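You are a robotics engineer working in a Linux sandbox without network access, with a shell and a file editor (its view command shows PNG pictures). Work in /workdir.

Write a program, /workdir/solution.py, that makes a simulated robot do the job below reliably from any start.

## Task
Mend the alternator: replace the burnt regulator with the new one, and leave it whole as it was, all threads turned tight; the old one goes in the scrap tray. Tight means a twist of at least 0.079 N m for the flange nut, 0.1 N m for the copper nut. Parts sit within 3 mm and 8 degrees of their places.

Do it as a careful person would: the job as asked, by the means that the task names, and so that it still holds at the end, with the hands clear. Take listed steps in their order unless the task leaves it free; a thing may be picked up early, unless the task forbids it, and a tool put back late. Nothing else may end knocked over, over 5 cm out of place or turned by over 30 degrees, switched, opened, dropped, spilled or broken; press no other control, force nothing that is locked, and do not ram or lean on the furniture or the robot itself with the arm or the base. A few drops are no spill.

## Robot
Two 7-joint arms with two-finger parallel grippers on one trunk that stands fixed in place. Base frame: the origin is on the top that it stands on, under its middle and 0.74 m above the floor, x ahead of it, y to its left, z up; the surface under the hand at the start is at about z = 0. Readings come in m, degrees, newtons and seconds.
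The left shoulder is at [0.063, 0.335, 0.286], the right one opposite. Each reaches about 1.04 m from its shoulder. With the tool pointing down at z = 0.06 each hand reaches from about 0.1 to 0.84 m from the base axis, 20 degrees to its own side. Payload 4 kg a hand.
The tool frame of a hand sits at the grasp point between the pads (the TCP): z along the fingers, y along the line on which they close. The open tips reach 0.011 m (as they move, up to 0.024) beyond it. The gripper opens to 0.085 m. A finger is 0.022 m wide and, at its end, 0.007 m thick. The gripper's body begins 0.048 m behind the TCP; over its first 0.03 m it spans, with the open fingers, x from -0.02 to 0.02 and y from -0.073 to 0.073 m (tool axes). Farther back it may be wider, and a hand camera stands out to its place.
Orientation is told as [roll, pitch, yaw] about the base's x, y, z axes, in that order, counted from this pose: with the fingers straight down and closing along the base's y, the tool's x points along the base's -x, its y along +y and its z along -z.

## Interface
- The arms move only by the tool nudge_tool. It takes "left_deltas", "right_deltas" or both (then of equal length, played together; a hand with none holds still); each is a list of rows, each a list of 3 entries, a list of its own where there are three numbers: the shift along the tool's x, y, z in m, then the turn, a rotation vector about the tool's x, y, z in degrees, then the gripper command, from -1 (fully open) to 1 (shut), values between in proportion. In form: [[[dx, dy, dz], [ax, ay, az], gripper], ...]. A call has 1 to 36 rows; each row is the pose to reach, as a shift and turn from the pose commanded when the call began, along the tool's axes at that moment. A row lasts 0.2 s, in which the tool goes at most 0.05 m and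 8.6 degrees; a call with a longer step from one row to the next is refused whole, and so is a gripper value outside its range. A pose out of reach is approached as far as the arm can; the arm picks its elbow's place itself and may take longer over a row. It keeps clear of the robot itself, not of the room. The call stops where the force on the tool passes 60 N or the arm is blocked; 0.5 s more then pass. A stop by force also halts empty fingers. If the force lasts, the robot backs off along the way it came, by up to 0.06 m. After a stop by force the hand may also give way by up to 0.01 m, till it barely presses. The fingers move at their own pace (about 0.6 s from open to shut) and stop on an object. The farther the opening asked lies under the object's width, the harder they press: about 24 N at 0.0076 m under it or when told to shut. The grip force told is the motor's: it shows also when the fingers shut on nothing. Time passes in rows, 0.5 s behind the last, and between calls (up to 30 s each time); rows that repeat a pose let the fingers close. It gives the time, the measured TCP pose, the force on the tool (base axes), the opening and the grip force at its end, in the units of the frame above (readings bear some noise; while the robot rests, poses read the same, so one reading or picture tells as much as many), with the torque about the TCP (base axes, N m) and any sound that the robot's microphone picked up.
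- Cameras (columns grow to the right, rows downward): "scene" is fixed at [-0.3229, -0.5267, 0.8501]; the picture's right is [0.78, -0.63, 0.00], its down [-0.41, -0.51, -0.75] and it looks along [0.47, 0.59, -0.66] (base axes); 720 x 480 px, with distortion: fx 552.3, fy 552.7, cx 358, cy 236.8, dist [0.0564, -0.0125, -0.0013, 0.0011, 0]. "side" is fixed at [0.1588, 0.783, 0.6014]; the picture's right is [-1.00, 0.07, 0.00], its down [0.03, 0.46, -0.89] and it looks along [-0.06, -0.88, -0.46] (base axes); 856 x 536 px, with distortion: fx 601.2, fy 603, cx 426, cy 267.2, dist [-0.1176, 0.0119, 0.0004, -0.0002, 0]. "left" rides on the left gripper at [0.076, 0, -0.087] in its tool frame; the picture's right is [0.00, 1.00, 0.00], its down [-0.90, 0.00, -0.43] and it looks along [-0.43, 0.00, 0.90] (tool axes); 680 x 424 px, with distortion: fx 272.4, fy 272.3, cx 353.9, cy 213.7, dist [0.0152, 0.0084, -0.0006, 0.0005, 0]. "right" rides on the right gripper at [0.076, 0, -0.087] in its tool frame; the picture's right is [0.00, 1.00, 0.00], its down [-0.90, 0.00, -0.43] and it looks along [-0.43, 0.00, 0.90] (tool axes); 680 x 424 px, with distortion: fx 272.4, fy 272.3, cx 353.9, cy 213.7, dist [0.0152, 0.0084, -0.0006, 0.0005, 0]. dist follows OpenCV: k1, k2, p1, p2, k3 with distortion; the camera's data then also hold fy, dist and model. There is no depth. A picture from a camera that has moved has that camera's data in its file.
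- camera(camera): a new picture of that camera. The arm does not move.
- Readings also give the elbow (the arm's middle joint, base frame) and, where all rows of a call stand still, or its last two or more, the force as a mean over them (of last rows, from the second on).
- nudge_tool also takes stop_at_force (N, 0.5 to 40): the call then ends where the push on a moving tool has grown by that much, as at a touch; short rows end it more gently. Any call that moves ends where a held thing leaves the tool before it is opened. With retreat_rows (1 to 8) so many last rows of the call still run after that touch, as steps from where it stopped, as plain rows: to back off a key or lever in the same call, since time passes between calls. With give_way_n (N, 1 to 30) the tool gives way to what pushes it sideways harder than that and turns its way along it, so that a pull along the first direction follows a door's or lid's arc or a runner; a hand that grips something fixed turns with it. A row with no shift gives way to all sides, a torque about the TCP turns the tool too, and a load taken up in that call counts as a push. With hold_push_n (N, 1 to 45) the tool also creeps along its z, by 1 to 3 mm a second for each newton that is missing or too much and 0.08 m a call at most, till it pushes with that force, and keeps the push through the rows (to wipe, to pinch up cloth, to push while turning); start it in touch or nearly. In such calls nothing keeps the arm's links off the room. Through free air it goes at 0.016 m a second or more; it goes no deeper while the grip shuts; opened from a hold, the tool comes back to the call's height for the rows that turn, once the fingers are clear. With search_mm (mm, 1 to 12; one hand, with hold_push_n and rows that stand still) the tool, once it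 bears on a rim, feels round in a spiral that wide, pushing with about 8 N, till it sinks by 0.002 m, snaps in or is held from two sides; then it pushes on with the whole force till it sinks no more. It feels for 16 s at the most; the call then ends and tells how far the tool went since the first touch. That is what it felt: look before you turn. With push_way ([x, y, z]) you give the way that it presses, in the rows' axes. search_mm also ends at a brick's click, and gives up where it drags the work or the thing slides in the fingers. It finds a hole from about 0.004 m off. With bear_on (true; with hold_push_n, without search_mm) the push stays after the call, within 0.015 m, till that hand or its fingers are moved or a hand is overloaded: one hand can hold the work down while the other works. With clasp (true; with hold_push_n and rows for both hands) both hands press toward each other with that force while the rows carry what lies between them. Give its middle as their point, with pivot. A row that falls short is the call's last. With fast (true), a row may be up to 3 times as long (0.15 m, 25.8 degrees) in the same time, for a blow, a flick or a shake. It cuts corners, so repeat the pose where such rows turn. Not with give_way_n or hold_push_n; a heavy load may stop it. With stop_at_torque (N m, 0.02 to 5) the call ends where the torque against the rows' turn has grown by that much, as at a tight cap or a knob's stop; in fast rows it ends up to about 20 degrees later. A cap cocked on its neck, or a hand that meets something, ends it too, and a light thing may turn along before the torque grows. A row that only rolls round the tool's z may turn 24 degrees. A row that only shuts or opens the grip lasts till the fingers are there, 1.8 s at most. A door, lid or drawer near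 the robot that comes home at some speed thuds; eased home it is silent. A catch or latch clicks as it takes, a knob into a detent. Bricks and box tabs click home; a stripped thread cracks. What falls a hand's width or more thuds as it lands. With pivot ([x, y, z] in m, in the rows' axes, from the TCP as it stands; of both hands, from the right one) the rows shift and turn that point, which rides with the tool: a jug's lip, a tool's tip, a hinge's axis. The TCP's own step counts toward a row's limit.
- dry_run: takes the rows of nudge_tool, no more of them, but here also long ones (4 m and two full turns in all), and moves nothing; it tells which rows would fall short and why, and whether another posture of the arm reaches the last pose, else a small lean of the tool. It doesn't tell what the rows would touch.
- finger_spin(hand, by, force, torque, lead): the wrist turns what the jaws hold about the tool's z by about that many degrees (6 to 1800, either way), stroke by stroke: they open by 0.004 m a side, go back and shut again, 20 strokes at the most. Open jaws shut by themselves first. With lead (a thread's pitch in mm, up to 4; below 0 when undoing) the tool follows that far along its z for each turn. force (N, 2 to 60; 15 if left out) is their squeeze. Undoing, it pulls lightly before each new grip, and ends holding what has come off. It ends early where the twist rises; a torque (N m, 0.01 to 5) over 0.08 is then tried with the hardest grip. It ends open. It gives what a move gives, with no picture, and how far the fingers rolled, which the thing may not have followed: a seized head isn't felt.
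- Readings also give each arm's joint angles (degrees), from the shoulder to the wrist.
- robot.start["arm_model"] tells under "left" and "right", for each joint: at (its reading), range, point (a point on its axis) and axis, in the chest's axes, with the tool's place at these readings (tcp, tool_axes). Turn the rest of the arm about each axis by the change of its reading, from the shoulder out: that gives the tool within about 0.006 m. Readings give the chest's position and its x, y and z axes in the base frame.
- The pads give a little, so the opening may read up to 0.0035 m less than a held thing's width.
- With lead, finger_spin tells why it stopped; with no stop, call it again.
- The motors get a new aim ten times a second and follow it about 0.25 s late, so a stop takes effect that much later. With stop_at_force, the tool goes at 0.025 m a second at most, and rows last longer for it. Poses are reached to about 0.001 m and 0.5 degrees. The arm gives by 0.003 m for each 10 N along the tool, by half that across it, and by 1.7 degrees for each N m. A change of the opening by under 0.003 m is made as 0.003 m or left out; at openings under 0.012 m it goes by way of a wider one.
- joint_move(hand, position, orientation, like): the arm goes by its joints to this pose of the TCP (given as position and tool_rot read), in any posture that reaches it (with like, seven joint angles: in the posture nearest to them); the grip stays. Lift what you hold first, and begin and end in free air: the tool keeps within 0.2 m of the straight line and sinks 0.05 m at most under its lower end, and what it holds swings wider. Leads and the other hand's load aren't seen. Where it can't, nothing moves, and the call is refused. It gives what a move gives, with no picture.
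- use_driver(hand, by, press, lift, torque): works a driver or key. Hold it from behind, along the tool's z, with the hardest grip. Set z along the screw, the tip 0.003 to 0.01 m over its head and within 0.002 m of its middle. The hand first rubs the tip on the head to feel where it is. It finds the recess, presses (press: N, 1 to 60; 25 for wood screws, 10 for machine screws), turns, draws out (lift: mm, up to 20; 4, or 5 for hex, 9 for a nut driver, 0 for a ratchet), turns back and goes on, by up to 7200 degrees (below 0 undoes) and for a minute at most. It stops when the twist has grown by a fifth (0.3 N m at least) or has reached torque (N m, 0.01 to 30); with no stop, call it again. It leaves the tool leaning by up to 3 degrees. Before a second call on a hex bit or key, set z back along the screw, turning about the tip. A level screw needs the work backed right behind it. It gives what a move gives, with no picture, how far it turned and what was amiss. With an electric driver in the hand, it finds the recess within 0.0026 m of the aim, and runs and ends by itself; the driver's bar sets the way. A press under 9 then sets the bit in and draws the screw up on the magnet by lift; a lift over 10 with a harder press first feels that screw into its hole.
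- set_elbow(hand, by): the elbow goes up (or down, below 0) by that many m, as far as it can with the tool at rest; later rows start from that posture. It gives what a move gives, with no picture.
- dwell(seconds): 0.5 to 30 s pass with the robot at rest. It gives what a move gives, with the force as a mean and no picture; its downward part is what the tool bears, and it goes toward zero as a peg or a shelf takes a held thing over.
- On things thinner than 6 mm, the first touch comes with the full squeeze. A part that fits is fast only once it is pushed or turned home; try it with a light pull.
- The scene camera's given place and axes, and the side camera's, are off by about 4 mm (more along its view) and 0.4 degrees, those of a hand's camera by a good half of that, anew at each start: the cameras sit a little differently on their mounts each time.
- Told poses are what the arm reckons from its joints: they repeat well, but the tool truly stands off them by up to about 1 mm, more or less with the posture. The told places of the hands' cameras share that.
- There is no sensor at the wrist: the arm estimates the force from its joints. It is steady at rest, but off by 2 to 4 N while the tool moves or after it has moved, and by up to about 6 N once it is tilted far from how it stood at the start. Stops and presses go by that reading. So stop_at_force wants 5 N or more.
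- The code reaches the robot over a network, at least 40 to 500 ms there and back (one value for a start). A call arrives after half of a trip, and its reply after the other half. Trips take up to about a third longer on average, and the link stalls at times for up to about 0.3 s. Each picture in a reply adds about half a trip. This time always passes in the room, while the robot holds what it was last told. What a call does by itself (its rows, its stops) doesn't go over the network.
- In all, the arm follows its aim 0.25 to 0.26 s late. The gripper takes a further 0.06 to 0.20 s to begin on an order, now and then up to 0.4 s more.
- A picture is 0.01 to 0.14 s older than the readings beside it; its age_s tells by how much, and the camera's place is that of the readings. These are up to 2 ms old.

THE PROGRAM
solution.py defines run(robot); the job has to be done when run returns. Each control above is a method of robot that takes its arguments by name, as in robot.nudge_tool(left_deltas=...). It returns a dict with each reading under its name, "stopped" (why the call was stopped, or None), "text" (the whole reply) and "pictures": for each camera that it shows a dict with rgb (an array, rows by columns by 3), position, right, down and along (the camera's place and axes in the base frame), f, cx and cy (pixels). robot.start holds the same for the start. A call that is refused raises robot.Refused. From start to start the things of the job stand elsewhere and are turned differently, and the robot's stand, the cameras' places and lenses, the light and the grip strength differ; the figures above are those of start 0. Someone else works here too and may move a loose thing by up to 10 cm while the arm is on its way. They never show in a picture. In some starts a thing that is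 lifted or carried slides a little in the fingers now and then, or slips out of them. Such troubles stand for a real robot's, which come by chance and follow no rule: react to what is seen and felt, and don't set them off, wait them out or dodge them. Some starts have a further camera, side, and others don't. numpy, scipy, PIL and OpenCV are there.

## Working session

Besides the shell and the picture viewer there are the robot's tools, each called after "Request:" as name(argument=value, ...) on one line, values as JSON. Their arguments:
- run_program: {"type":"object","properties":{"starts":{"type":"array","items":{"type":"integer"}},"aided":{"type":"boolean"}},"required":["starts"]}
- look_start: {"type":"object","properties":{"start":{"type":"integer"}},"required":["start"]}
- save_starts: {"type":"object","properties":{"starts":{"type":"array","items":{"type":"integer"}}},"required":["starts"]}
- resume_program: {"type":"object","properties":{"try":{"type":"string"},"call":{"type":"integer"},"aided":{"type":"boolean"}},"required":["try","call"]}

Start 0 reads:
clock: 0.0
left_position: [0.3484, 0.1414, 0.4582]
left_tool_rot: [0.0, 0.0, 0.1]
left_contact_force: [0.2, 0.1, -0.1]
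left_torque: [-0.01, 0.03, -0.03]
left_width: 0.0852
left_grasp_force: 0.0
left_joint angles: [29.2, 5.2, -4.4, 73.3, 0.4, 101.6, 146.5]
left_elbow: [0.095, 0.317, 0.7051]
right_position: [0.3423, -0.1559, 0.4265]
right_tool_rot: [0.0, 0.0, 0.1]
right_contact_force: [0.0, 0.0, 0.0]
right_torque: [0.0, -0.01, -0.01]
right_width: 0.0852
right_grasp_force: 0.1
right_joint angles: [14.4, 3.2, -18.4, 81.5, 1.0, 95.5, 147.5]
right_elbow: [0.0831, -0.3301, 0.706]
chest position: [-0.0001, 0.0001, 0.2859]
chest axes: [[1.0, 0.0004, 0.0], [-0.0004, 1.0, 0.0], [0.0, 0.0, 1.0]]
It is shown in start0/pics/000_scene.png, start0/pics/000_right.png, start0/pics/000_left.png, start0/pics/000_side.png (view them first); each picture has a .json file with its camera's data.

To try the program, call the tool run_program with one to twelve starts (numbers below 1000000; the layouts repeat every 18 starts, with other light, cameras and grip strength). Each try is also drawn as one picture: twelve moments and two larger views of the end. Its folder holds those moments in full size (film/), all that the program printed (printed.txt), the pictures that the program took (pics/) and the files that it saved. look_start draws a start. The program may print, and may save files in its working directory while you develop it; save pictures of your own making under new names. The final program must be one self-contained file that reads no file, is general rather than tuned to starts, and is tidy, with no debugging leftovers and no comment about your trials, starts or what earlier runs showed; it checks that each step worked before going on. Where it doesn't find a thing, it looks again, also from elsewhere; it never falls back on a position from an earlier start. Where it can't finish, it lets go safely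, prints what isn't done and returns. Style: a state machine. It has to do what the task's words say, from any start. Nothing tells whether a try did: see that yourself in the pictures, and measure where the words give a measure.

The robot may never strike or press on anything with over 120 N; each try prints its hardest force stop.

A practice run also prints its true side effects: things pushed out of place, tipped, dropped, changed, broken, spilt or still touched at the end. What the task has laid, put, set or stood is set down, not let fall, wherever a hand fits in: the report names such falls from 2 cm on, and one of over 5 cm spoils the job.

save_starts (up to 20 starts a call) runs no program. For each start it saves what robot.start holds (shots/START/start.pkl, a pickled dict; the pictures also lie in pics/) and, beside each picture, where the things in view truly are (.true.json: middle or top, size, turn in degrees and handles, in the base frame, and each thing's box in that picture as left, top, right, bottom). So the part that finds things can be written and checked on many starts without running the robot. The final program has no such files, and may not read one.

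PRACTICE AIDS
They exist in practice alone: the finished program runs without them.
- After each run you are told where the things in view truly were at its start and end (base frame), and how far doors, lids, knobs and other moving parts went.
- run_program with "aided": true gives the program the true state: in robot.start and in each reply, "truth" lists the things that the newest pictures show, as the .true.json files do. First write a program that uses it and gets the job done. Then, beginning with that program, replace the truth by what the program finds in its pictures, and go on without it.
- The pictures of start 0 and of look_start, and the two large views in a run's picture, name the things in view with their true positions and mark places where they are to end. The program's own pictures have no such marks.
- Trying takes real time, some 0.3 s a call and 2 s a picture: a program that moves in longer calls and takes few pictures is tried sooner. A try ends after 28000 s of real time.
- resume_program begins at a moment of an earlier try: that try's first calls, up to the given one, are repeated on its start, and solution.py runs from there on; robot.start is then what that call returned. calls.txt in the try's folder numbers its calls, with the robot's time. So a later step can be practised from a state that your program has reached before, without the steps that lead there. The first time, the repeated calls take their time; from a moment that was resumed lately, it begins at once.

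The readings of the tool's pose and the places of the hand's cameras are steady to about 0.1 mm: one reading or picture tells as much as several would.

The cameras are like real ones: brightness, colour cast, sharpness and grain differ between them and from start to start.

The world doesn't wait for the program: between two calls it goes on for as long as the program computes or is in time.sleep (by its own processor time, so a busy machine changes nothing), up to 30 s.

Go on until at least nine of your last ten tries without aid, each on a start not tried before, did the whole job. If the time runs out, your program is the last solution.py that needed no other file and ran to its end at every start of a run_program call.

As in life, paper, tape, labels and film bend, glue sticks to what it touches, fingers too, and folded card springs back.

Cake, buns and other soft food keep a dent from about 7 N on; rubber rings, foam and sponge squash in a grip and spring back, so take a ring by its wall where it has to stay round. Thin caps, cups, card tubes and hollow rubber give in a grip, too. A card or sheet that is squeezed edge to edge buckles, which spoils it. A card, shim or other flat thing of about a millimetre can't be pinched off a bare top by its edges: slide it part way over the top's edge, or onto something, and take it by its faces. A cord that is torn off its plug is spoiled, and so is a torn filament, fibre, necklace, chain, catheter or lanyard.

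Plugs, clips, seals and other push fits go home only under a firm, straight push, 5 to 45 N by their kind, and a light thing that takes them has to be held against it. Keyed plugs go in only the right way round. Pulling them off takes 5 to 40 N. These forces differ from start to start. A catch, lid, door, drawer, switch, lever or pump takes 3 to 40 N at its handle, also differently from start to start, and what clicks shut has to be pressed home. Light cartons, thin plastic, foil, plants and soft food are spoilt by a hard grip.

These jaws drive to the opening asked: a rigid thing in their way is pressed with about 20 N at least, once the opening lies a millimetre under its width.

```bash
cd /workdir; ls -laR . | head -50; cat start0/pics/*.json; nproc; free -g; python3 -c "import sys; print(sys.version)"; pip list 2>/dev/null
```

```text
.:
total 16
drwxr-xr-x  4 agent agent 4096 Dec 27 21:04 .
drwxr-xr-x 22 root  root  4096 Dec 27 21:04 ..
drwxr-xr-x  2 agent agent 4096 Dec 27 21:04 pics
drwxr-xr-x  3 agent agent 4096 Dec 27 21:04 start0

./pics:
total 8
drwxr-xr-x 2 agent agent 4096 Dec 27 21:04 .
drwxr-xr-x 4 agent agent 4096 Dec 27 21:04 ..

./start0:
total 12
drwxr-xr-x 3 agent agent 4096 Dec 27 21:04 .
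drwxr-xr-x 4 agent agent 4096 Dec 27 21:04 ..
drwxr-xr-x 2 agent agent 4096 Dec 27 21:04 pics

./start0/pics:
total 1792
drwxr-xr-x 2 agent agent   4096 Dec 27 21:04 .
drwxr-xr-x 3 agent agent   4096 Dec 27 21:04 ..
-rw-r--r-- 1 agent agent    270 Jan  1  1970 000_left.json
-rw-r--r-- 1 agent agent 358531 Jan  1  1970 000_left.png
-rw-r--r-- 1 agent agent    275 Jan  1  1970 000_right.json
-rw-r--r-- 1 agent agent 347486 Jan  1  1970 000_right.png
-rw-r--r-- 1 agent agent    279 Jan  1  1970 000_scene.json
-rw-r--r-- 1 agent agent 509267 Jan  1  1970 000_scene.png
-rw-r--r-- 1 agent agent    275 Jan  1  1970 000_side.json
-rw-r--r-- 1 agent agent 589737 Jan  1  1970 000_side.png
{"position": [0.2718, 0.1414, 0.5455], "right": [-0.0019, 1.0, -0.0007], "down": [0.9028, 0.0021, 0.43], "along": [0.43, 0.0002, -0.9028], "f": 272.4, "cx": 353.9, "cy": 213.7, "fy": 272.3, "dist": [0.0152, 0.0084, -0.0006, 0.0005, 0], "model": "radial", "age_s": 0.022}{"position": [0.2666, -0.1555, 0.514], "right": [-0.0021, 1.0, -0.0015], "down": [0.9027, 0.0025, 0.4302], "along": [0.4302, -0.0005, -0.9027], "f": 272.4, "cx": 353.9, "cy": 213.7, "fy": 272.3, "dist": [0.0152, 0.0084, -0.0006, 0.0005, 0], "model": "radial", "age_s": 0.042}{"position": [-0.3229, -0.5267, 0.8501], "right": [0.7797, -0.6261, 0.0], "down": [-0.4125, -0.5137, -0.7524], "along": [0.4711, 0.5866, -0.6588], "f": 552.3, "cx": 358.0, "cy": 236.8, "fy": 552.7, "dist": [0.0564, -0.0125, -0.0013, 0.0011, 0], "model": "radial", "age_s": 0.043}{"position": [0.1588, 0.783, 0.6014], "right": [-0.9979, 0.065, 0.0], "down": [0.0301, 0.4615, -0.8866], "along": [-0.0576, -0.8847, -0.4625], "f": 601.2, "cx": 426.0, "cy": 267.2, "fy": 603.0, "dist": [-0.1176, 0.0119, 0.0004, -0.0002, 0], "model": "radial", "age_s": 0.041}2
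               total        used        free      shared  buff/cache   available
Mem:               3           0           3           0           0           3
Swap:              0           0           0
3.13.15 (main, Aug  5 2026, 12:25:43) [GCC 15.3.0]
```

View /workdir/start0/pics/000_scene.png

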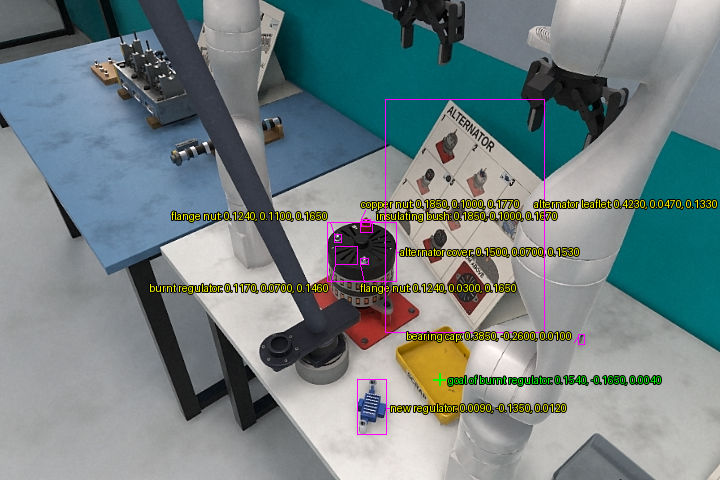

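View /workdir/start0/pics/000_right.png

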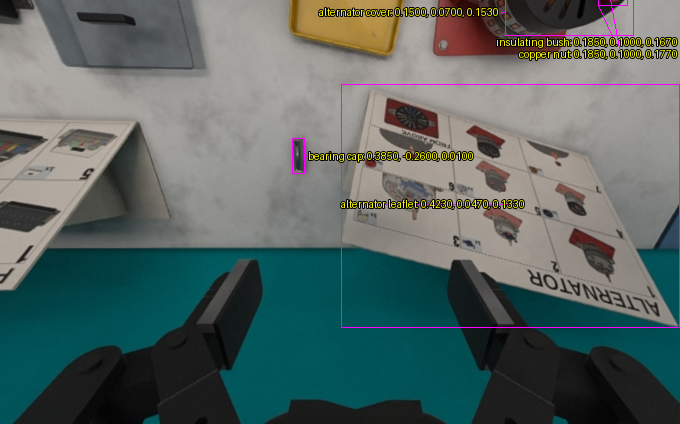

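View /workdir/start0/pics/000_left.png

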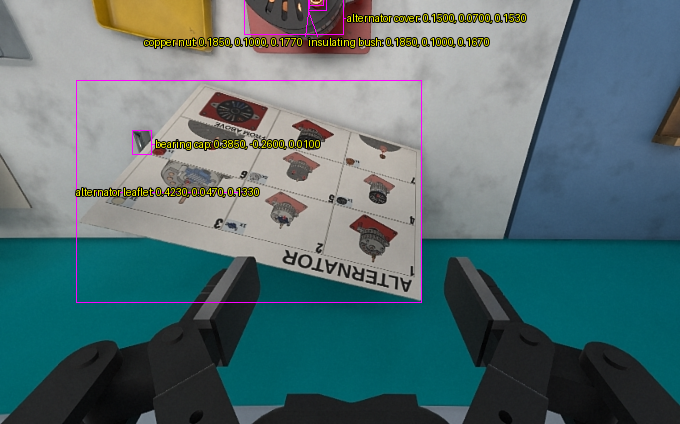

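View /workdir/start0/pics/000_side.png

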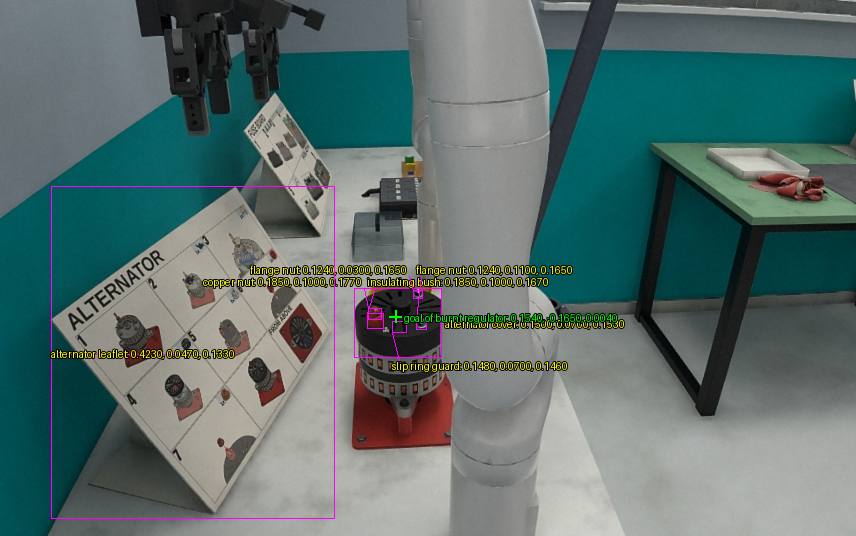

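Request:
save_starts(starts=[0,1,2,3,4,5,6,7,8,9,10,11,12,13,14,15,16,17])

```text
shots/0: start.pkl, pics/000_scene.true.json, pics/000_right.true.json, pics/000_left.true.json, pics/000_side.true.json
shots/1: start.pkl, pics/000_scene.true.json, pics/000_right.true.json, pics/000_left.true.json, pics/000_side.true.json
shots/2: start.pkl, pics/000_scene.true.json, pics/000_right.true.json, pics/000_left.true.json, pics/000_side.true.json
shots/3: start.pkl, pics/000_scene.true.json, pics/000_right.true.json, pics/000_left.true.json, pics/000_side.true.json
shots/4: start.pkl, pics/000_scene.true.json, pics/000_right.true.json, pics/000_left.true.json, pics/000_side.true.json
shots/5: start.pkl, pics/000_scene.true.json, pics/000_right.true.json, pics/000_left.true.json, pics/000_side.true.json
shots/6: start.pkl, pics/000_scene.true.json, pics/000_right.true.json, pics/000_left.true.json, pics/000_side.true.json
shots/7: start.pkl, pics/000_scene.true.json, pics/000_right.true.json, pics/000_left.true.json, pics/000_side.true.json
shots/8: start.pkl, pics/000_scene.true.json, pics/000_right.true.json, pics/000_left.true.json, pics/000_side.true.json
shots/9: start.pkl, pics/000_scene.true.json, pics/000_right.true.json, pics/000_left.true.json, pics/000_side.true.json
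shots/10: start.pkl, pics/000_scene.true.json, pics/000_right.true.json, pics/000_left.true.json, pics/000_side.true.json
shots/11: start.pkl, pics/000_scene.true.json, pics/000_right.true.json, pics/000_left.true.json, pics/000_side.true.json
shots/12: start.pkl, pics/000_scene.true.json, pics/000_right.true.json, pics/000_left.true.json, pics/000_side.true.json
shots/13: start.pkl, pics/000_scene.true.json, pics/000_right.true.json, pics/000_left.true.json, pics/000_side.true.json
shots/14: start.pkl, pics/000_scene.true.json, pics/000_right.true.json, pics/000_left.true.json, pics/000_side.true.json
shots/15: start.pkl, pics/000_scene.true.json, pics/000_right.true.json, pics/000_left.true.json, pics/000_side.true.json
shots/16: start.pkl, pics/000_scene.true.json, pics/000_right.true.json, pics/000_left.true.json, pics/000_side.true.json
shots/17: start.pkl, pics/000_scene.true.json, pics/000_right.true.json, pics/000_left.true.json, pics/000_side.true.json
```

```bash
cd /workdir; python3 -c "
import json,pickle,os
for s in range(18):
    d=json.load(open(f'shots/{s}/pics/000_scene.true.json'))
    st=pickle.load(open(f'shots/{s}/start.pkl','rb'))
    print('== start',s, list(st['pictures'].keys()), st['left_position'],st['left_tool_rot'],st['right_position'],st['right_tool_rot'],st['chest position'], st['pictures']['scene']['position'], st['pictures']['left']['rgb'].shape, st['pictures']['left']['f'])
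    for t in d['things']:
        print('   ',t['name'],t.get('centre',t.get('top')),t['size'],t['yaw'],t.get('tilt'))
"
```

```text
== start 0 ['scene', 'right', 'left', 'side'] [0.3484, 0.1414, 0.4582] [0.0, 0.0, 0.1] [0.3423, -0.1559, 0.4265] [0.0, 0.0, 0.1] [-0.0001, 0.0001, 0.2859] [-0.3229 -0.5267  0.8501] (424, 680, 3) 272.4
    new regulator [0.009, -0.135, 0.012] [0.093, 0.046, 0.024] 38.0 0
    slip ring guard [0.148, 0.07, 0.146] [0.025, 0.03, 0.023] -90.0 0
    alternator cover [0.15, 0.07, 0.153] [0.129, 0.129, 0.048] -90.0 0
    insulating bush [0.185, 0.1, 0.167] [0.021, 0.021, 0.012] -90.0 0
    flange nut [0.124, 0.11, 0.165] [0.014, 0.014, 0.008] -90.0 0
    flange nut [0.124, 0.03, 0.165] [0.014, 0.014, 0.008] -90.0 0
    copper nut [0.185, 0.1, 0.177] [0.017, 0.017, 0.009] -90.0 0
    burnt regulator [0.117, 0.07, 0.146] [0.093, 0.046, 0.024] -90.0 0
    scrap [0.154, -0.165, 0.004] [0.154, 0.114] -100.0 None
    alternator leaflet [0.423, 0.047, 0.133] [0.42, 0.193, 0.265] -106.0 0
    bearing cap [0.385, -0.26, 0.01] [0.016, 0.06, 0.02] -92.0 0
== start 1 ['scene', 'right', 'left', 'side'] [0.2732, 0.2586, 0.4727] [-0.1, 0.1, 0.1] [0.4595, 0.0089, 0.3971] [0.1, 0.0, 0.1] [0.0, -0.0001, 0.2858] [-0.2515  0.4979  0.7775] (424, 680, 3) 272.4
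    new regulator [0.085, -0.047, 0.012] [0.093, 0.046, 0.024] 88.0 0
    slip ring guard [0.198, 0.12, 0.146] [0.025, 0.03, 0.023] -90.0 0
    alternator cover [0.2, 0.12, 0.153] [0.129, 0.129, 0.048] -90.0 0
    insulating bush [0.235, 0.15, 0.167] [0.021, 0.021, 0.012] -90.0 0
    flange nut [0.174, 0.16, 0.165] [0.014, 0.014, 0.008] -90.0 0
    flange nut [0.174, 0.08, 0.165] [0.014, 0.014, 0.008] -90.0 0
    copper nut [0.235, 0.15, 0.177] [0.017, 0.017, 0.009] -90.0 0
    burnt regulator [0.167, 0.12, 0.146] [0.093, 0.046, 0.024] -90.0 0
    scrap [0.235, -0.103, 0.004] [0.154, 0.114] -80.0 None
    alternator leaflet [0.458, 0.039, 0.133] [0.42, 0.193, 0.265] -80.0 0
    bearing cap [0.435, -0.21, 0.01] [0.016, 0.06, 0.02] -92.0 0
== start 2 ['scene', 'right', 'left', 'side'] [0.3928, 0.4387, 0.4097] [0.0, -0.1, 0.0] [0.3729, 0.051, 0.4447] [0.0, 0.0, 0.0] [0.0003, -0.0, 0.2857] [-0.3699 -0.4271  0.8077] (424, 680, 3) 272.4
    new regulator [0.062, 0.169, 0.012] [0.093, 0.046, 0.024] -63.0 0
    alternator cover [0.2, 0.12, 0.153] [0.129, 0.129, 0.048] -90.0 0
    insulating bush [0.235, 0.15, 0.167] [0.021, 0.021, 0.012] -90.0 0
    flange nut [0.174, 0.16, 0.165] [0.014, 0.014, 0.008] -90.0 0
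    flange nut [0.174, 0.08, 0.165] [0.014, 0.014, 0.008] -90.0 0
    copper nut [0.235, 0.15, 0.177] [0.017, 0.017, 0.009] -90.0 0
    burnt regulator [0.167, 0.12, 0.146] [0.093, 0.046, 0.024] -90.0 0
    scrap [0.136, -0.122, 0.004] [0.154, 0.114] -73.0 None
    alternator leaflet [0.438, 0.127, 0.133] [0.42, 0.193, 0.265] -98.0 0
== start 3 ['scene', 'right', 'left', 'side'] [0.2709, 0.2614, 0.4716] [-0.1, -0.2, -0.1] [0.3756, -0.0226, 0.347] [0.0, 0.0, 0.0] [-0.0, 0.0001, 0.2856] [-0.4063  0.4868  0.7674] (424, 680, 3) 272.4
    new regulator [0.028, -0.14, 0.012] [0.093, 0.046, 0.024] 155.0 0
    slip ring guard [0.198, 0.12, 0.146] [0.025, 0.03, 0.023] -90.0 0
    alternator cover [0.2, 0.12, 0.153] [0.129, 0.129, 0.048] -90.0 0
    insulating bush [0.235, 0.15, 0.167] [0.021, 0.021, 0.012] -90.0 0
    flange nut [0.174, 0.16, 0.165] [0.014, 0.014, 0.008] -90.0 0
    flange nut [0.174, 0.08, 0.165] [0.014, 0.014, 0.008] -90.0 0
    copper nut [0.235, 0.15, 0.177] [0.017, 0.017, 0.009] -90.0 0
    burnt regulator [0.167, 0.12, 0.146] [0.093, 0.046, 0.024] -90.0 0
    scrap [0.237, -0.097, 0.004] [0.154, 0.114] -100.0 None
    alternator leaflet [0.462, 0.085, 0.133] [0.42, 0.193, 0.265] -81.0 0
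    scrap tray [0.237, -0.097, 0.015] [0.16, 0.12, 0.03] -100.0 0
    bearing cap [0.435, -0.21, 0.01] [0.016, 0.06, 0.02] -92.0 0
== start 4 ['scene', 'right', 'left', 'side'] [0.4394, 0.4238, 0.4072] [0.1, 0.1, 0.1] [0.3736, -0.0432, 0.4443] [0.0, 0.1, 0.1] [-0.0, 0.0, 0.2859] [-0.2011 -0.3913  0.9551] (424, 680, 3) 272.4
    new regulator [0.053, -0.154, 0.012] [0.093, 0.046, 0.024] 113.0 0
    slip ring guard [0.198, 0.12, 0.146] [0.025, 0.03, 0.023] -90.0 0
    alternator cover [0.2, 0.12, 0.153] [0.129, 0.129, 0.048] -90.0 0
    insulating bush [0.235, 0.15, 0.167] [0.021, 0.021, 0.012] -90.0 0
    flange nut [0.174, 0.16, 0.165] [0.014, 0.014, 0.008] -90.0 0
    flange nut [0.174, 0.08, 0.165] [0.014, 0.014, 0.008] -90.0 0
    copper nut [0.235, 0.15, 0.177] [0.017, 0.017, 0.009] -90.0 0
    burnt regulator [0.167, 0.12, 0.146] [0.093, 0.046, 0.024] -90.0 0
    scrap [0.186, -0.1, 0.004] [0.154, 0.114] -90.0 None
    alternator leaflet [0.435, 0.202, 0.133] [0.42, 0.193, 0.265] -91.0 0
== start 5 ['scene', 'right', 'left', 'side'] [0.3704, 0.0671, 0.3931] [-0.1, -0.1, -0.1] [0.3349, -0.1706, 0.4451] [0.0, -0.1, 0.0] [-0.0001, 0.0001, 0.2857] [-0.3275 -0.3876  0.9252] (424, 680, 3) 272.4
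    new regulator [0.068, -0.133, 0.012] [0.093, 0.046, 0.024] -111.0 0
    alternator cover [0.2, 0.02, 0.153] [0.129, 0.129, 0.048] -90.0 0
    insulating bush [0.235, 0.05, 0.167] [0.021, 0.021, 0.012] -90.0 0
    flange nut [0.174, 0.06, 0.165] [0.014, 0.014, 0.008] -90.0 0
    flange nut [0.174, -0.02, 0.165] [0.014, 0.014, 0.008] -90.0 0
    copper nut [0.235, 0.05, 0.177] [0.017, 0.017, 0.009] -90.0 0
    burnt regulator [0.167, 0.02, 0.146] [0.093, 0.046, 0.024] -90.0 0
    scrap [0.22, -0.194, 0.004] [0.154, 0.114] -73.0 None
    alternator leaflet [0.47, 0.062, 0.133] [0.42, 0.193, 0.265] -99.0 0
== start 6 ['scene', 'right', 'left', 'side'] [0.3563, 0.1206, 0.3945] [0.0, 0.0, 0.0] [0.3338, -0.174, 0.4413] [0.1, 0.0, 0.0] [0.0001, 0.0001, 0.2859] [-0.3446 -0.4248  0.8718] (424, 680, 3) 272.4
    new regulator [0.085, -0.112, 0.012] [0.093, 0.046, 0.024] -59.0 0
    alternator cover [0.2, 0.02, 0.153] [0.129, 0.129, 0.048] -90.0 0
    insulating bush [0.235, 0.05, 0.167] [0.021, 0.021, 0.012] -90.0 0
    flange nut [0.174, 0.06, 0.165] [0.014, 0.014, 0.008] -90.0 0
    flange nut [0.174, -0.02, 0.165] [0.014, 0.014, 0.008] -90.0 0
    copper nut [0.235, 0.05, 0.177] [0.017, 0.017, 0.009] -90.0 0
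    burnt regulator [0.167, 0.02, 0.146] [0.093, 0.046, 0.024] -90.0 0
    scrap [0.23, -0.198, 0.004] [0.154, 0.114] -89.0 None
    alternator leaflet [0.452, 0.077, 0.133] [0.42, 0.193, 0.265] -99.0 0
    scrap tray [0.23, -0.198, 0.015] [0.16, 0.12, 0.03] -89.0 0
== start 7 ['scene', 'right', 'left', 'side'] [0.2904, 0.2393, 0.4451] [0.0, 0.0, -0.1] [0.4576, -0.0372, 0.3844] [0.1, 0.0, 0.1] [0.0001, 0.0, 0.2859] [-0.3224 -0.349   0.8764] (424, 680, 3) 272.4
    new regulator [0.034, -0.196, 0.012] [0.093, 0.046, 0.024] -38.0 0
    alternator cover [0.2, 0.12, 0.153] [0.129, 0.129, 0.048] -90.0 0
    insulating bush [0.235, 0.15, 0.167] [0.021, 0.021, 0.012] -90.0 0
    flange nut [0.174, 0.16, 0.165] [0.014, 0.014, 0.008] -90.0 0
    flange nut [0.174, 0.08, 0.165] [0.014, 0.014, 0.008] -90.0 0
    copper nut [0.235, 0.15, 0.177] [0.017, 0.017, 0.009] -90.0 0
    burnt regulator [0.167, 0.12, 0.146] [0.093, 0.046, 0.024] -90.0 0
    scrap [0.197, -0.115, 0.004] [0.154, 0.114] -116.0 None
    alternator leaflet [0.443, 0.087, 0.133] [0.42, 0.193, 0.265] -97.0 0
    bearing cap [0.435, -0.21, 0.01] [0.016, 0.06, 0.02] -92.0 0
== start 8 ['scene', 'right', 'left', 'side'] [0.3012, 0.2247, 0.4638] [0.0, 0.0, -0.1] [0.3707, -0.0613, 0.4519] [0.1, -0.1, 0.1] [0.0, 0.0, 0.2859] [-0.2892  0.5866  0.7404] (424, 680, 3) 272.4
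    new regulator [0.141, -0.024, 0.012] [0.093, 0.046, 0.024] 104.0 0
    alternator cover [0.2, 0.12, 0.153] [0.129, 0.129, 0.048] -90.0 0
    insulating bush [0.235, 0.15, 0.167] [0.021, 0.021, 0.012] -90.0 0
    flange nut [0.174, 0.16, 0.165] [0.014, 0.014, 0.008] -90.0 0
    flange nut [0.174, 0.08, 0.165] [0.014, 0.014, 0.008] -90.0 0
    copper nut [0.235, 0.15, 0.177] [0.017, 0.017, 0.009] -90.0 0
    burnt regulator [0.167, 0.12, 0.146] [0.093, 0.046, 0.024] -90.0 0
    scrap [0.277, -0.13, 0.004] [0.154, 0.114] -77.0 None
    alternator leaflet [0.49, 0.134, 0.133] [0.42, 0.193, 0.265] -90.0 0
== start 9 ['scene', 'right', 'left', 'side'] [0.3269, 0.1852, 0.4381] [0.0, -0.1, -0.2] [0.3526, -0.1301, 0.3875] [0.0, 0.0, 0.0] [-0.0001, -0.0, 0.2858] [-0.321  -0.443   0.8733] (424, 680, 3) 272.4
    new regulator [0.002, -0.124, 0.012] [0.093, 0.046, 0.024] -96.0 0
    alternator cover [0.15, 0.07, 0.153] [0.129, 0.129, 0.048] -90.0 0
    insulating bush [0.185, 0.1, 0.167] [0.021, 0.021, 0.012] -90.0 0
    flange nut [0.124, 0.11, 0.165] [0.014, 0.014, 0.008] -90.0 0
    flange nut [0.124, 0.03, 0.165] [0.014, 0.014, 0.008] -90.0 0
    copper nut [0.185, 0.1, 0.177] [0.017, 0.017, 0.009] -90.0 0
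    burnt regulator [0.117, 0.07, 0.146] [0.093, 0.046, 0.024] -90.0 0
    scrap [0.142, -0.148, 0.004] [0.154, 0.114] -73.0 None
    alternator leaflet [0.383, 0.103, 0.133] [0.42, 0.193, 0.265] -101.0 0
    bearing cap [0.385, -0.26, 0.01] [0.016, 0.06, 0.02] -92.0 0
    scrap tray [0.142, -0.148, 0.015] [0.16, 0.12, 0.03] -73.0 0
== start 10 ['scene', 'right', 'left', 'side'] [0.4407, 0.3185, 0.368] [0.0, -0.1, 0.1] [0.3748, -0.0311, 0.347] [0.0, 0.0, 0.0] [0.0001, -0.0001, 0.2859] [-0.1791  0.6107  0.8492] (424, 680, 3) 272.4
    new regulator [0.063, -0.105, 0.012] [0.093, 0.046, 0.024] 20.0 0
    alternator cover [0.2, 0.12, 0.153] [0.129, 0.129, 0.048] -90.0 0
    insulating bush [0.235, 0.15, 0.167] [0.021, 0.021, 0.012] -90.0 0
    flange nut [0.174, 0.16, 0.165] [0.014, 0.014, 0.008] -90.0 0
    flange nut [0.174, 0.08, 0.165] [0.014, 0.014, 0.008] -90.0 0
    copper nut [0.235, 0.15, 0.177] [0.017, 0.017, 0.009] -90.0 0
    burnt regulator [0.167, 0.12, 0.146] [0.093, 0.046, 0.024] -90.0 0
    scrap [0.219, -0.135, 0.004] [0.154, 0.114] -96.0 None
    alternator leaflet [0.436, 0.085, 0.133] [0.42, 0.193, 0.265] -83.0 0
    bearing cap [0.435, -0.21, 0.01] [0.016, 0.06, 0.02] -92.0 0
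    scrap tray [0.219, -0.135, 0.015] [0.16, 0.12, 0.03] -96.0 0
== start 11 ['scene', 'right', 'left', 'side'] [0.2766, 0.2553, 0.4455] [0.0, 0.0, 0.0] [0.3687, -0.0755, 0.4114] [0.1, -0.1, 0.0] [-0.0, -0.0002, 0.2857] [-0.4809  0.4188  0.7338] (424, 680, 3) 272.4
    new regulator [0.056, -0.185, 0.012] [0.093, 0.046, 0.024] 74.0 0
    alternator cover [0.2, 0.12, 0.153] [0.129, 0.129, 0.048] -90.0 0
    insulating bush [0.235, 0.15, 0.167] [0.021, 0.021, 0.012] -90.0 0
    flange nut [0.174, 0.16, 0.165] [0.014, 0.014, 0.008] -90.0 0
    flange nut [0.174, 0.08, 0.165] [0.014, 0.014, 0.008] -90.0 0
    copper nut [0.235, 0.15, 0.177] [0.017, 0.017, 0.009] -90.0 0
    burnt regulator [0.167, 0.12, 0.146] [0.093, 0.046, 0.024] -90.0 0
    scrap [0.186, -0.11, 0.004] [0.154, 0.114] -90.0 None
    alternator leaflet [0.459, 0.135, 0.133] [0.42, 0.193, 0.265] -82.0 0
    bearing cap [0.435, -0.21, 0.01] [0.016, 0.06, 0.02] -92.0 0
    scrap tray [0.186, -0.11, 0.015] [0.16, 0.12, 0.03] -90.0 0
== start 12 ['scene', 'right', 'left', 'side'] [0.3732, 0.0444, 0.4686] [0.0, -0.1, -0.1] [0.2918, -0.2374, 0.4683] [0.0, 0.1, 0.0] [-0.0001, -0.0001, 0.2857] [0.2971 0.4625 0.8507] (424, 680, 3) 272.4
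    new regulator [0.044, -0.183, 0.012] [0.093, 0.046, 0.024] 3.0 0
    alternator cover [0.2, 0.02, 0.153] [0.129, 0.129, 0.048] -90.0 0
    insulating bush [0.235, 0.05, 0.167] [0.021, 0.021, 0.012] -90.0 0
    flange nut [0.174, 0.06, 0.165] [0.014, 0.014, 0.008] -90.0 0
    flange nut [0.174, -0.02, 0.165] [0.014, 0.014, 0.008] -90.0 0
    copper nut [0.235, 0.05, 0.177] [0.017, 0.017, 0.009] -90.0 0
    burnt regulator [0.167, 0.02, 0.146] [0.093, 0.046, 0.024] -90.0 0
    scrap [0.193, -0.18, 0.004] [0.154, 0.114] -93.0 None
    alternator leaflet [0.418, -0.02, 0.133] [0.42, 0.193, 0.265] -92.0 0
== start 13 ['scene', 'right', 'left', 'side'] [0.3463, 0.1471, 0.4615] [0.0, 0.0, 0.0] [0.3521, -0.1343, 0.4288] [0.0, -0.1, 0.0] [-0.0001, 0.0, 0.2858] [-0.2539  0.4581  0.7935] (424, 680, 3) 272.4
    new regulator [0.11, -0.121, 0.012] [0.093, 0.046, 0.024] -138.0 0
    slip ring guard [0.198, 0.07, 0.146] [0.025, 0.03, 0.023] -90.0 0
    alternator cover [0.2, 0.07, 0.153] [0.129, 0.129, 0.048] -90.0 0
    insulating bush [0.235, 0.1, 0.167] [0.021, 0.021, 0.012] -90.0 0
    flange nut [0.174, 0.11, 0.165] [0.014, 0.014, 0.008] -90.0 0
    flange nut [0.174, 0.03, 0.165] [0.014, 0.014, 0.008] -90.0 0
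    copper nut [0.235, 0.1, 0.177] [0.017, 0.017, 0.009] -90.0 0
    burnt regulator [0.167, 0.07, 0.146] [0.093, 0.046, 0.024] -90.0 0
    scrap [0.289, -0.16, 0.004] [0.154, 0.114] -92.0 None
    alternator leaflet [0.491, 0.019, 0.133] [0.42, 0.193, 0.265] -86.0 0
    scrap tray [0.289, -0.16, 0.015] [0.16, 0.12, 0.03] -92.0 0
    bearing cap [0.435, -0.26, 0.01] [0.016, 0.06, 0.02] -92.0 0
== start 14 ['scene', 'right', 'left', 'side'] [0.2819, 0.2487, 0.4316] [0.1, 0.1, -0.1] [0.4557, -0.0618, 0.4238] [0.0, 0.0, 0.0] [0.0, 0.0001, 0.2855] [-0.5172  0.7452  0.8685] (424, 680, 3) 272.4
    new regulator [0.101, -0.202, 0.012] [0.093, 0.046, 0.024] -121.0 0
    slip ring guard [0.148, 0.12, 0.146] [0.025, 0.03, 0.023] -90.0 0
    alternator cover [0.15, 0.12, 0.153] [0.129, 0.129, 0.048] -90.0 0
    insulating bush [0.185, 0.15, 0.167] [0.021, 0.021, 0.012] -90.0 0
    flange nut [0.124, 0.16, 0.165] [0.014, 0.014, 0.008] -90.0 0
    flange nut [0.124, 0.08, 0.165] [0.014, 0.014, 0.008] -90.0 0
    copper nut [0.185, 0.15, 0.177] [0.017, 0.017, 0.009] -90.0 0
    burnt regulator [0.117, 0.12, 0.146] [0.093, 0.046, 0.024] -90.0 0
    scrap [0.189, -0.06, 0.004] [0.154, 0.114] -4.0 None
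    alternator leaflet [0.46, 0.119, 0.133] [0.42, 0.193, 0.265] -85.0 0
    bearing cap [0.385, -0.21, 0.01] [0.016, 0.06, 0.02] -92.0 0
== start 15 ['scene', 'right', 'left', 'side'] [0.3553, 0.2922, 0.3824] [0.0, 0.0, 0.0] [0.3759, -0.0182, 0.4519] [0.1, 0.0, 0.0] [0.0001, -0.0, 0.2858] [-0.1936 -0.324   0.968 ] (424, 680, 3) 272.4
    new regulator [0.084, -0.097, 0.012] [0.093, 0.046, 0.024] -74.0 0
    alternator cover [0.2, 0.12, 0.153] [0.129, 0.129, 0.048] -90.0 0
    insulating bush [0.235, 0.15, 0.167] [0.021, 0.021, 0.012] -90.0 0
    flange nut [0.174, 0.16, 0.165] [0.014, 0.014, 0.008] -90.0 0
    flange nut [0.174, 0.08, 0.165] [0.014, 0.014, 0.008] -90.0 0
    copper nut [0.235, 0.15, 0.177] [0.017, 0.017, 0.009] -90.0 0
    burnt regulator [0.167, 0.12, 0.146] [0.093, 0.046, 0.024] -90.0 0
    scrap [0.234, -0.102, 0.004] [0.154, 0.114] -125.0 None
    alternator leaflet [0.453, 0.245, 0.133] [0.42, 0.193, 0.265] -88.0 0
== start 16 ['scene', 'right', 'left', 'side'] [0.4415, 0.3744, 0.4169] [0.0, -0.1, 0.0] [0.4595, -0.0192, 0.3773] [0.0, 0.0, 0.0] [-0.0001, 0.0001, 0.2857] [-0.2684 -0.5107  0.7511] (424, 680, 3) 272.4
    new regulator [0.252, 0.059, 0.012] [0.093, 0.046, 0.024] 74.0 0
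    slip ring guard [0.148, 0.07, 0.146] [0.025, 0.03, 0.023] -90.0 0
    alternator cover [0.15, 0.07, 0.153] [0.129, 0.129, 0.048] -90.0 0
    insulating bush [0.185, 0.1, 0.167] [0.021, 0.021, 0.012] -90.0 0
    flange nut [0.124, 0.11, 0.165] [0.014, 0.014, 0.008] -90.0 0
    flange nut [0.124, 0.03, 0.165] [0.014, 0.014, 0.008] -90.0 0
    copper nut [0.185, 0.1, 0.177] [0.017, 0.017, 0.009] -90.0 0
    burnt regulator [0.117, 0.07, 0.146] [0.093, 0.046, 0.024] -90.0 0
    scrap [0.206, -0.132, 0.004] [0.154, 0.114] -105.0 None
    alternator leaflet [0.439, 0.004, 0.133] [0.42, 0.193, 0.265] -88.0 0
    bearing cap [0.385, -0.26, 0.01] [0.016, 0.06, 0.02] -92.0 0
== start 17 ['scene', 'right', 'left', 'side'] [0.3565, 0.1201, 0.4024] [0.0, 0.0, 0.0] [0.323, -0.193, 0.4559] [0.0, 0.0, -0.1] [-0.0, 0.0, 0.2857] [-0.3918  0.4043  0.7119] (424, 680, 3) 272.4
    new regulator [0.051, -0.12, 0.012] [0.093, 0.046, 0.024] -113.0 0
    alternator cover [0.2, 0.02, 0.153] [0.129, 0.129, 0.048] -90.0 0
    insulating bush [0.235, 0.05, 0.167] [0.021, 0.021, 0.012] -90.0 0
    flange nut [0.174, 0.06, 0.165] [0.014, 0.014, 0.008] -90.0 0
    flange nut [0.174, -0.02, 0.165] [0.014, 0.014, 0.008] -90.0 0
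    copper nut [0.235, 0.05, 0.177] [0.017, 0.017, 0.009] -90.0 0
    burnt regulator [0.167, 0.02, 0.146] [0.093, 0.046, 0.024] -90.0 0
    scrap [0.196, -0.183, 0.004] [0.154, 0.114] -173.0 None
    alternator leaflet [0.45, -0.021, 0.133] [0.42, 0.193, 0.265] -74.0 0
```

```bash
cd /workdir; mkdir -p tmp; python3 -c "
import cv2,numpy as np
ims=[cv2.imread(f'shots/{s}/pics/000_scene.png') for s in range(18)]
print([i.shape for i in ims])
for k in range(3):
    rows=[np.hstack([cv2.resize(i,(720,480)) for i in ims[k*6+r*2:k*6+r*2+2]]) for r in range(3)]
    cv2.imwrite(f'tmp/scenes{k}.png',np.vstack(rows))
"
```

```text
[(480, 720, 3), (480, 720, 3), (480, 720, 3), (480, 720, 3), (480, 720, 3), (480, 720, 3), (480, 720, 3), (480, 720, 3), (480, 720, 3), (480, 720, 3), (480, 720, 3), (480, 720, 3), (480, 720, 3), (480, 720, 3), (480, 720, 3), (480, 720, 3), (480, 720, 3), (480, 720, 3)]
```

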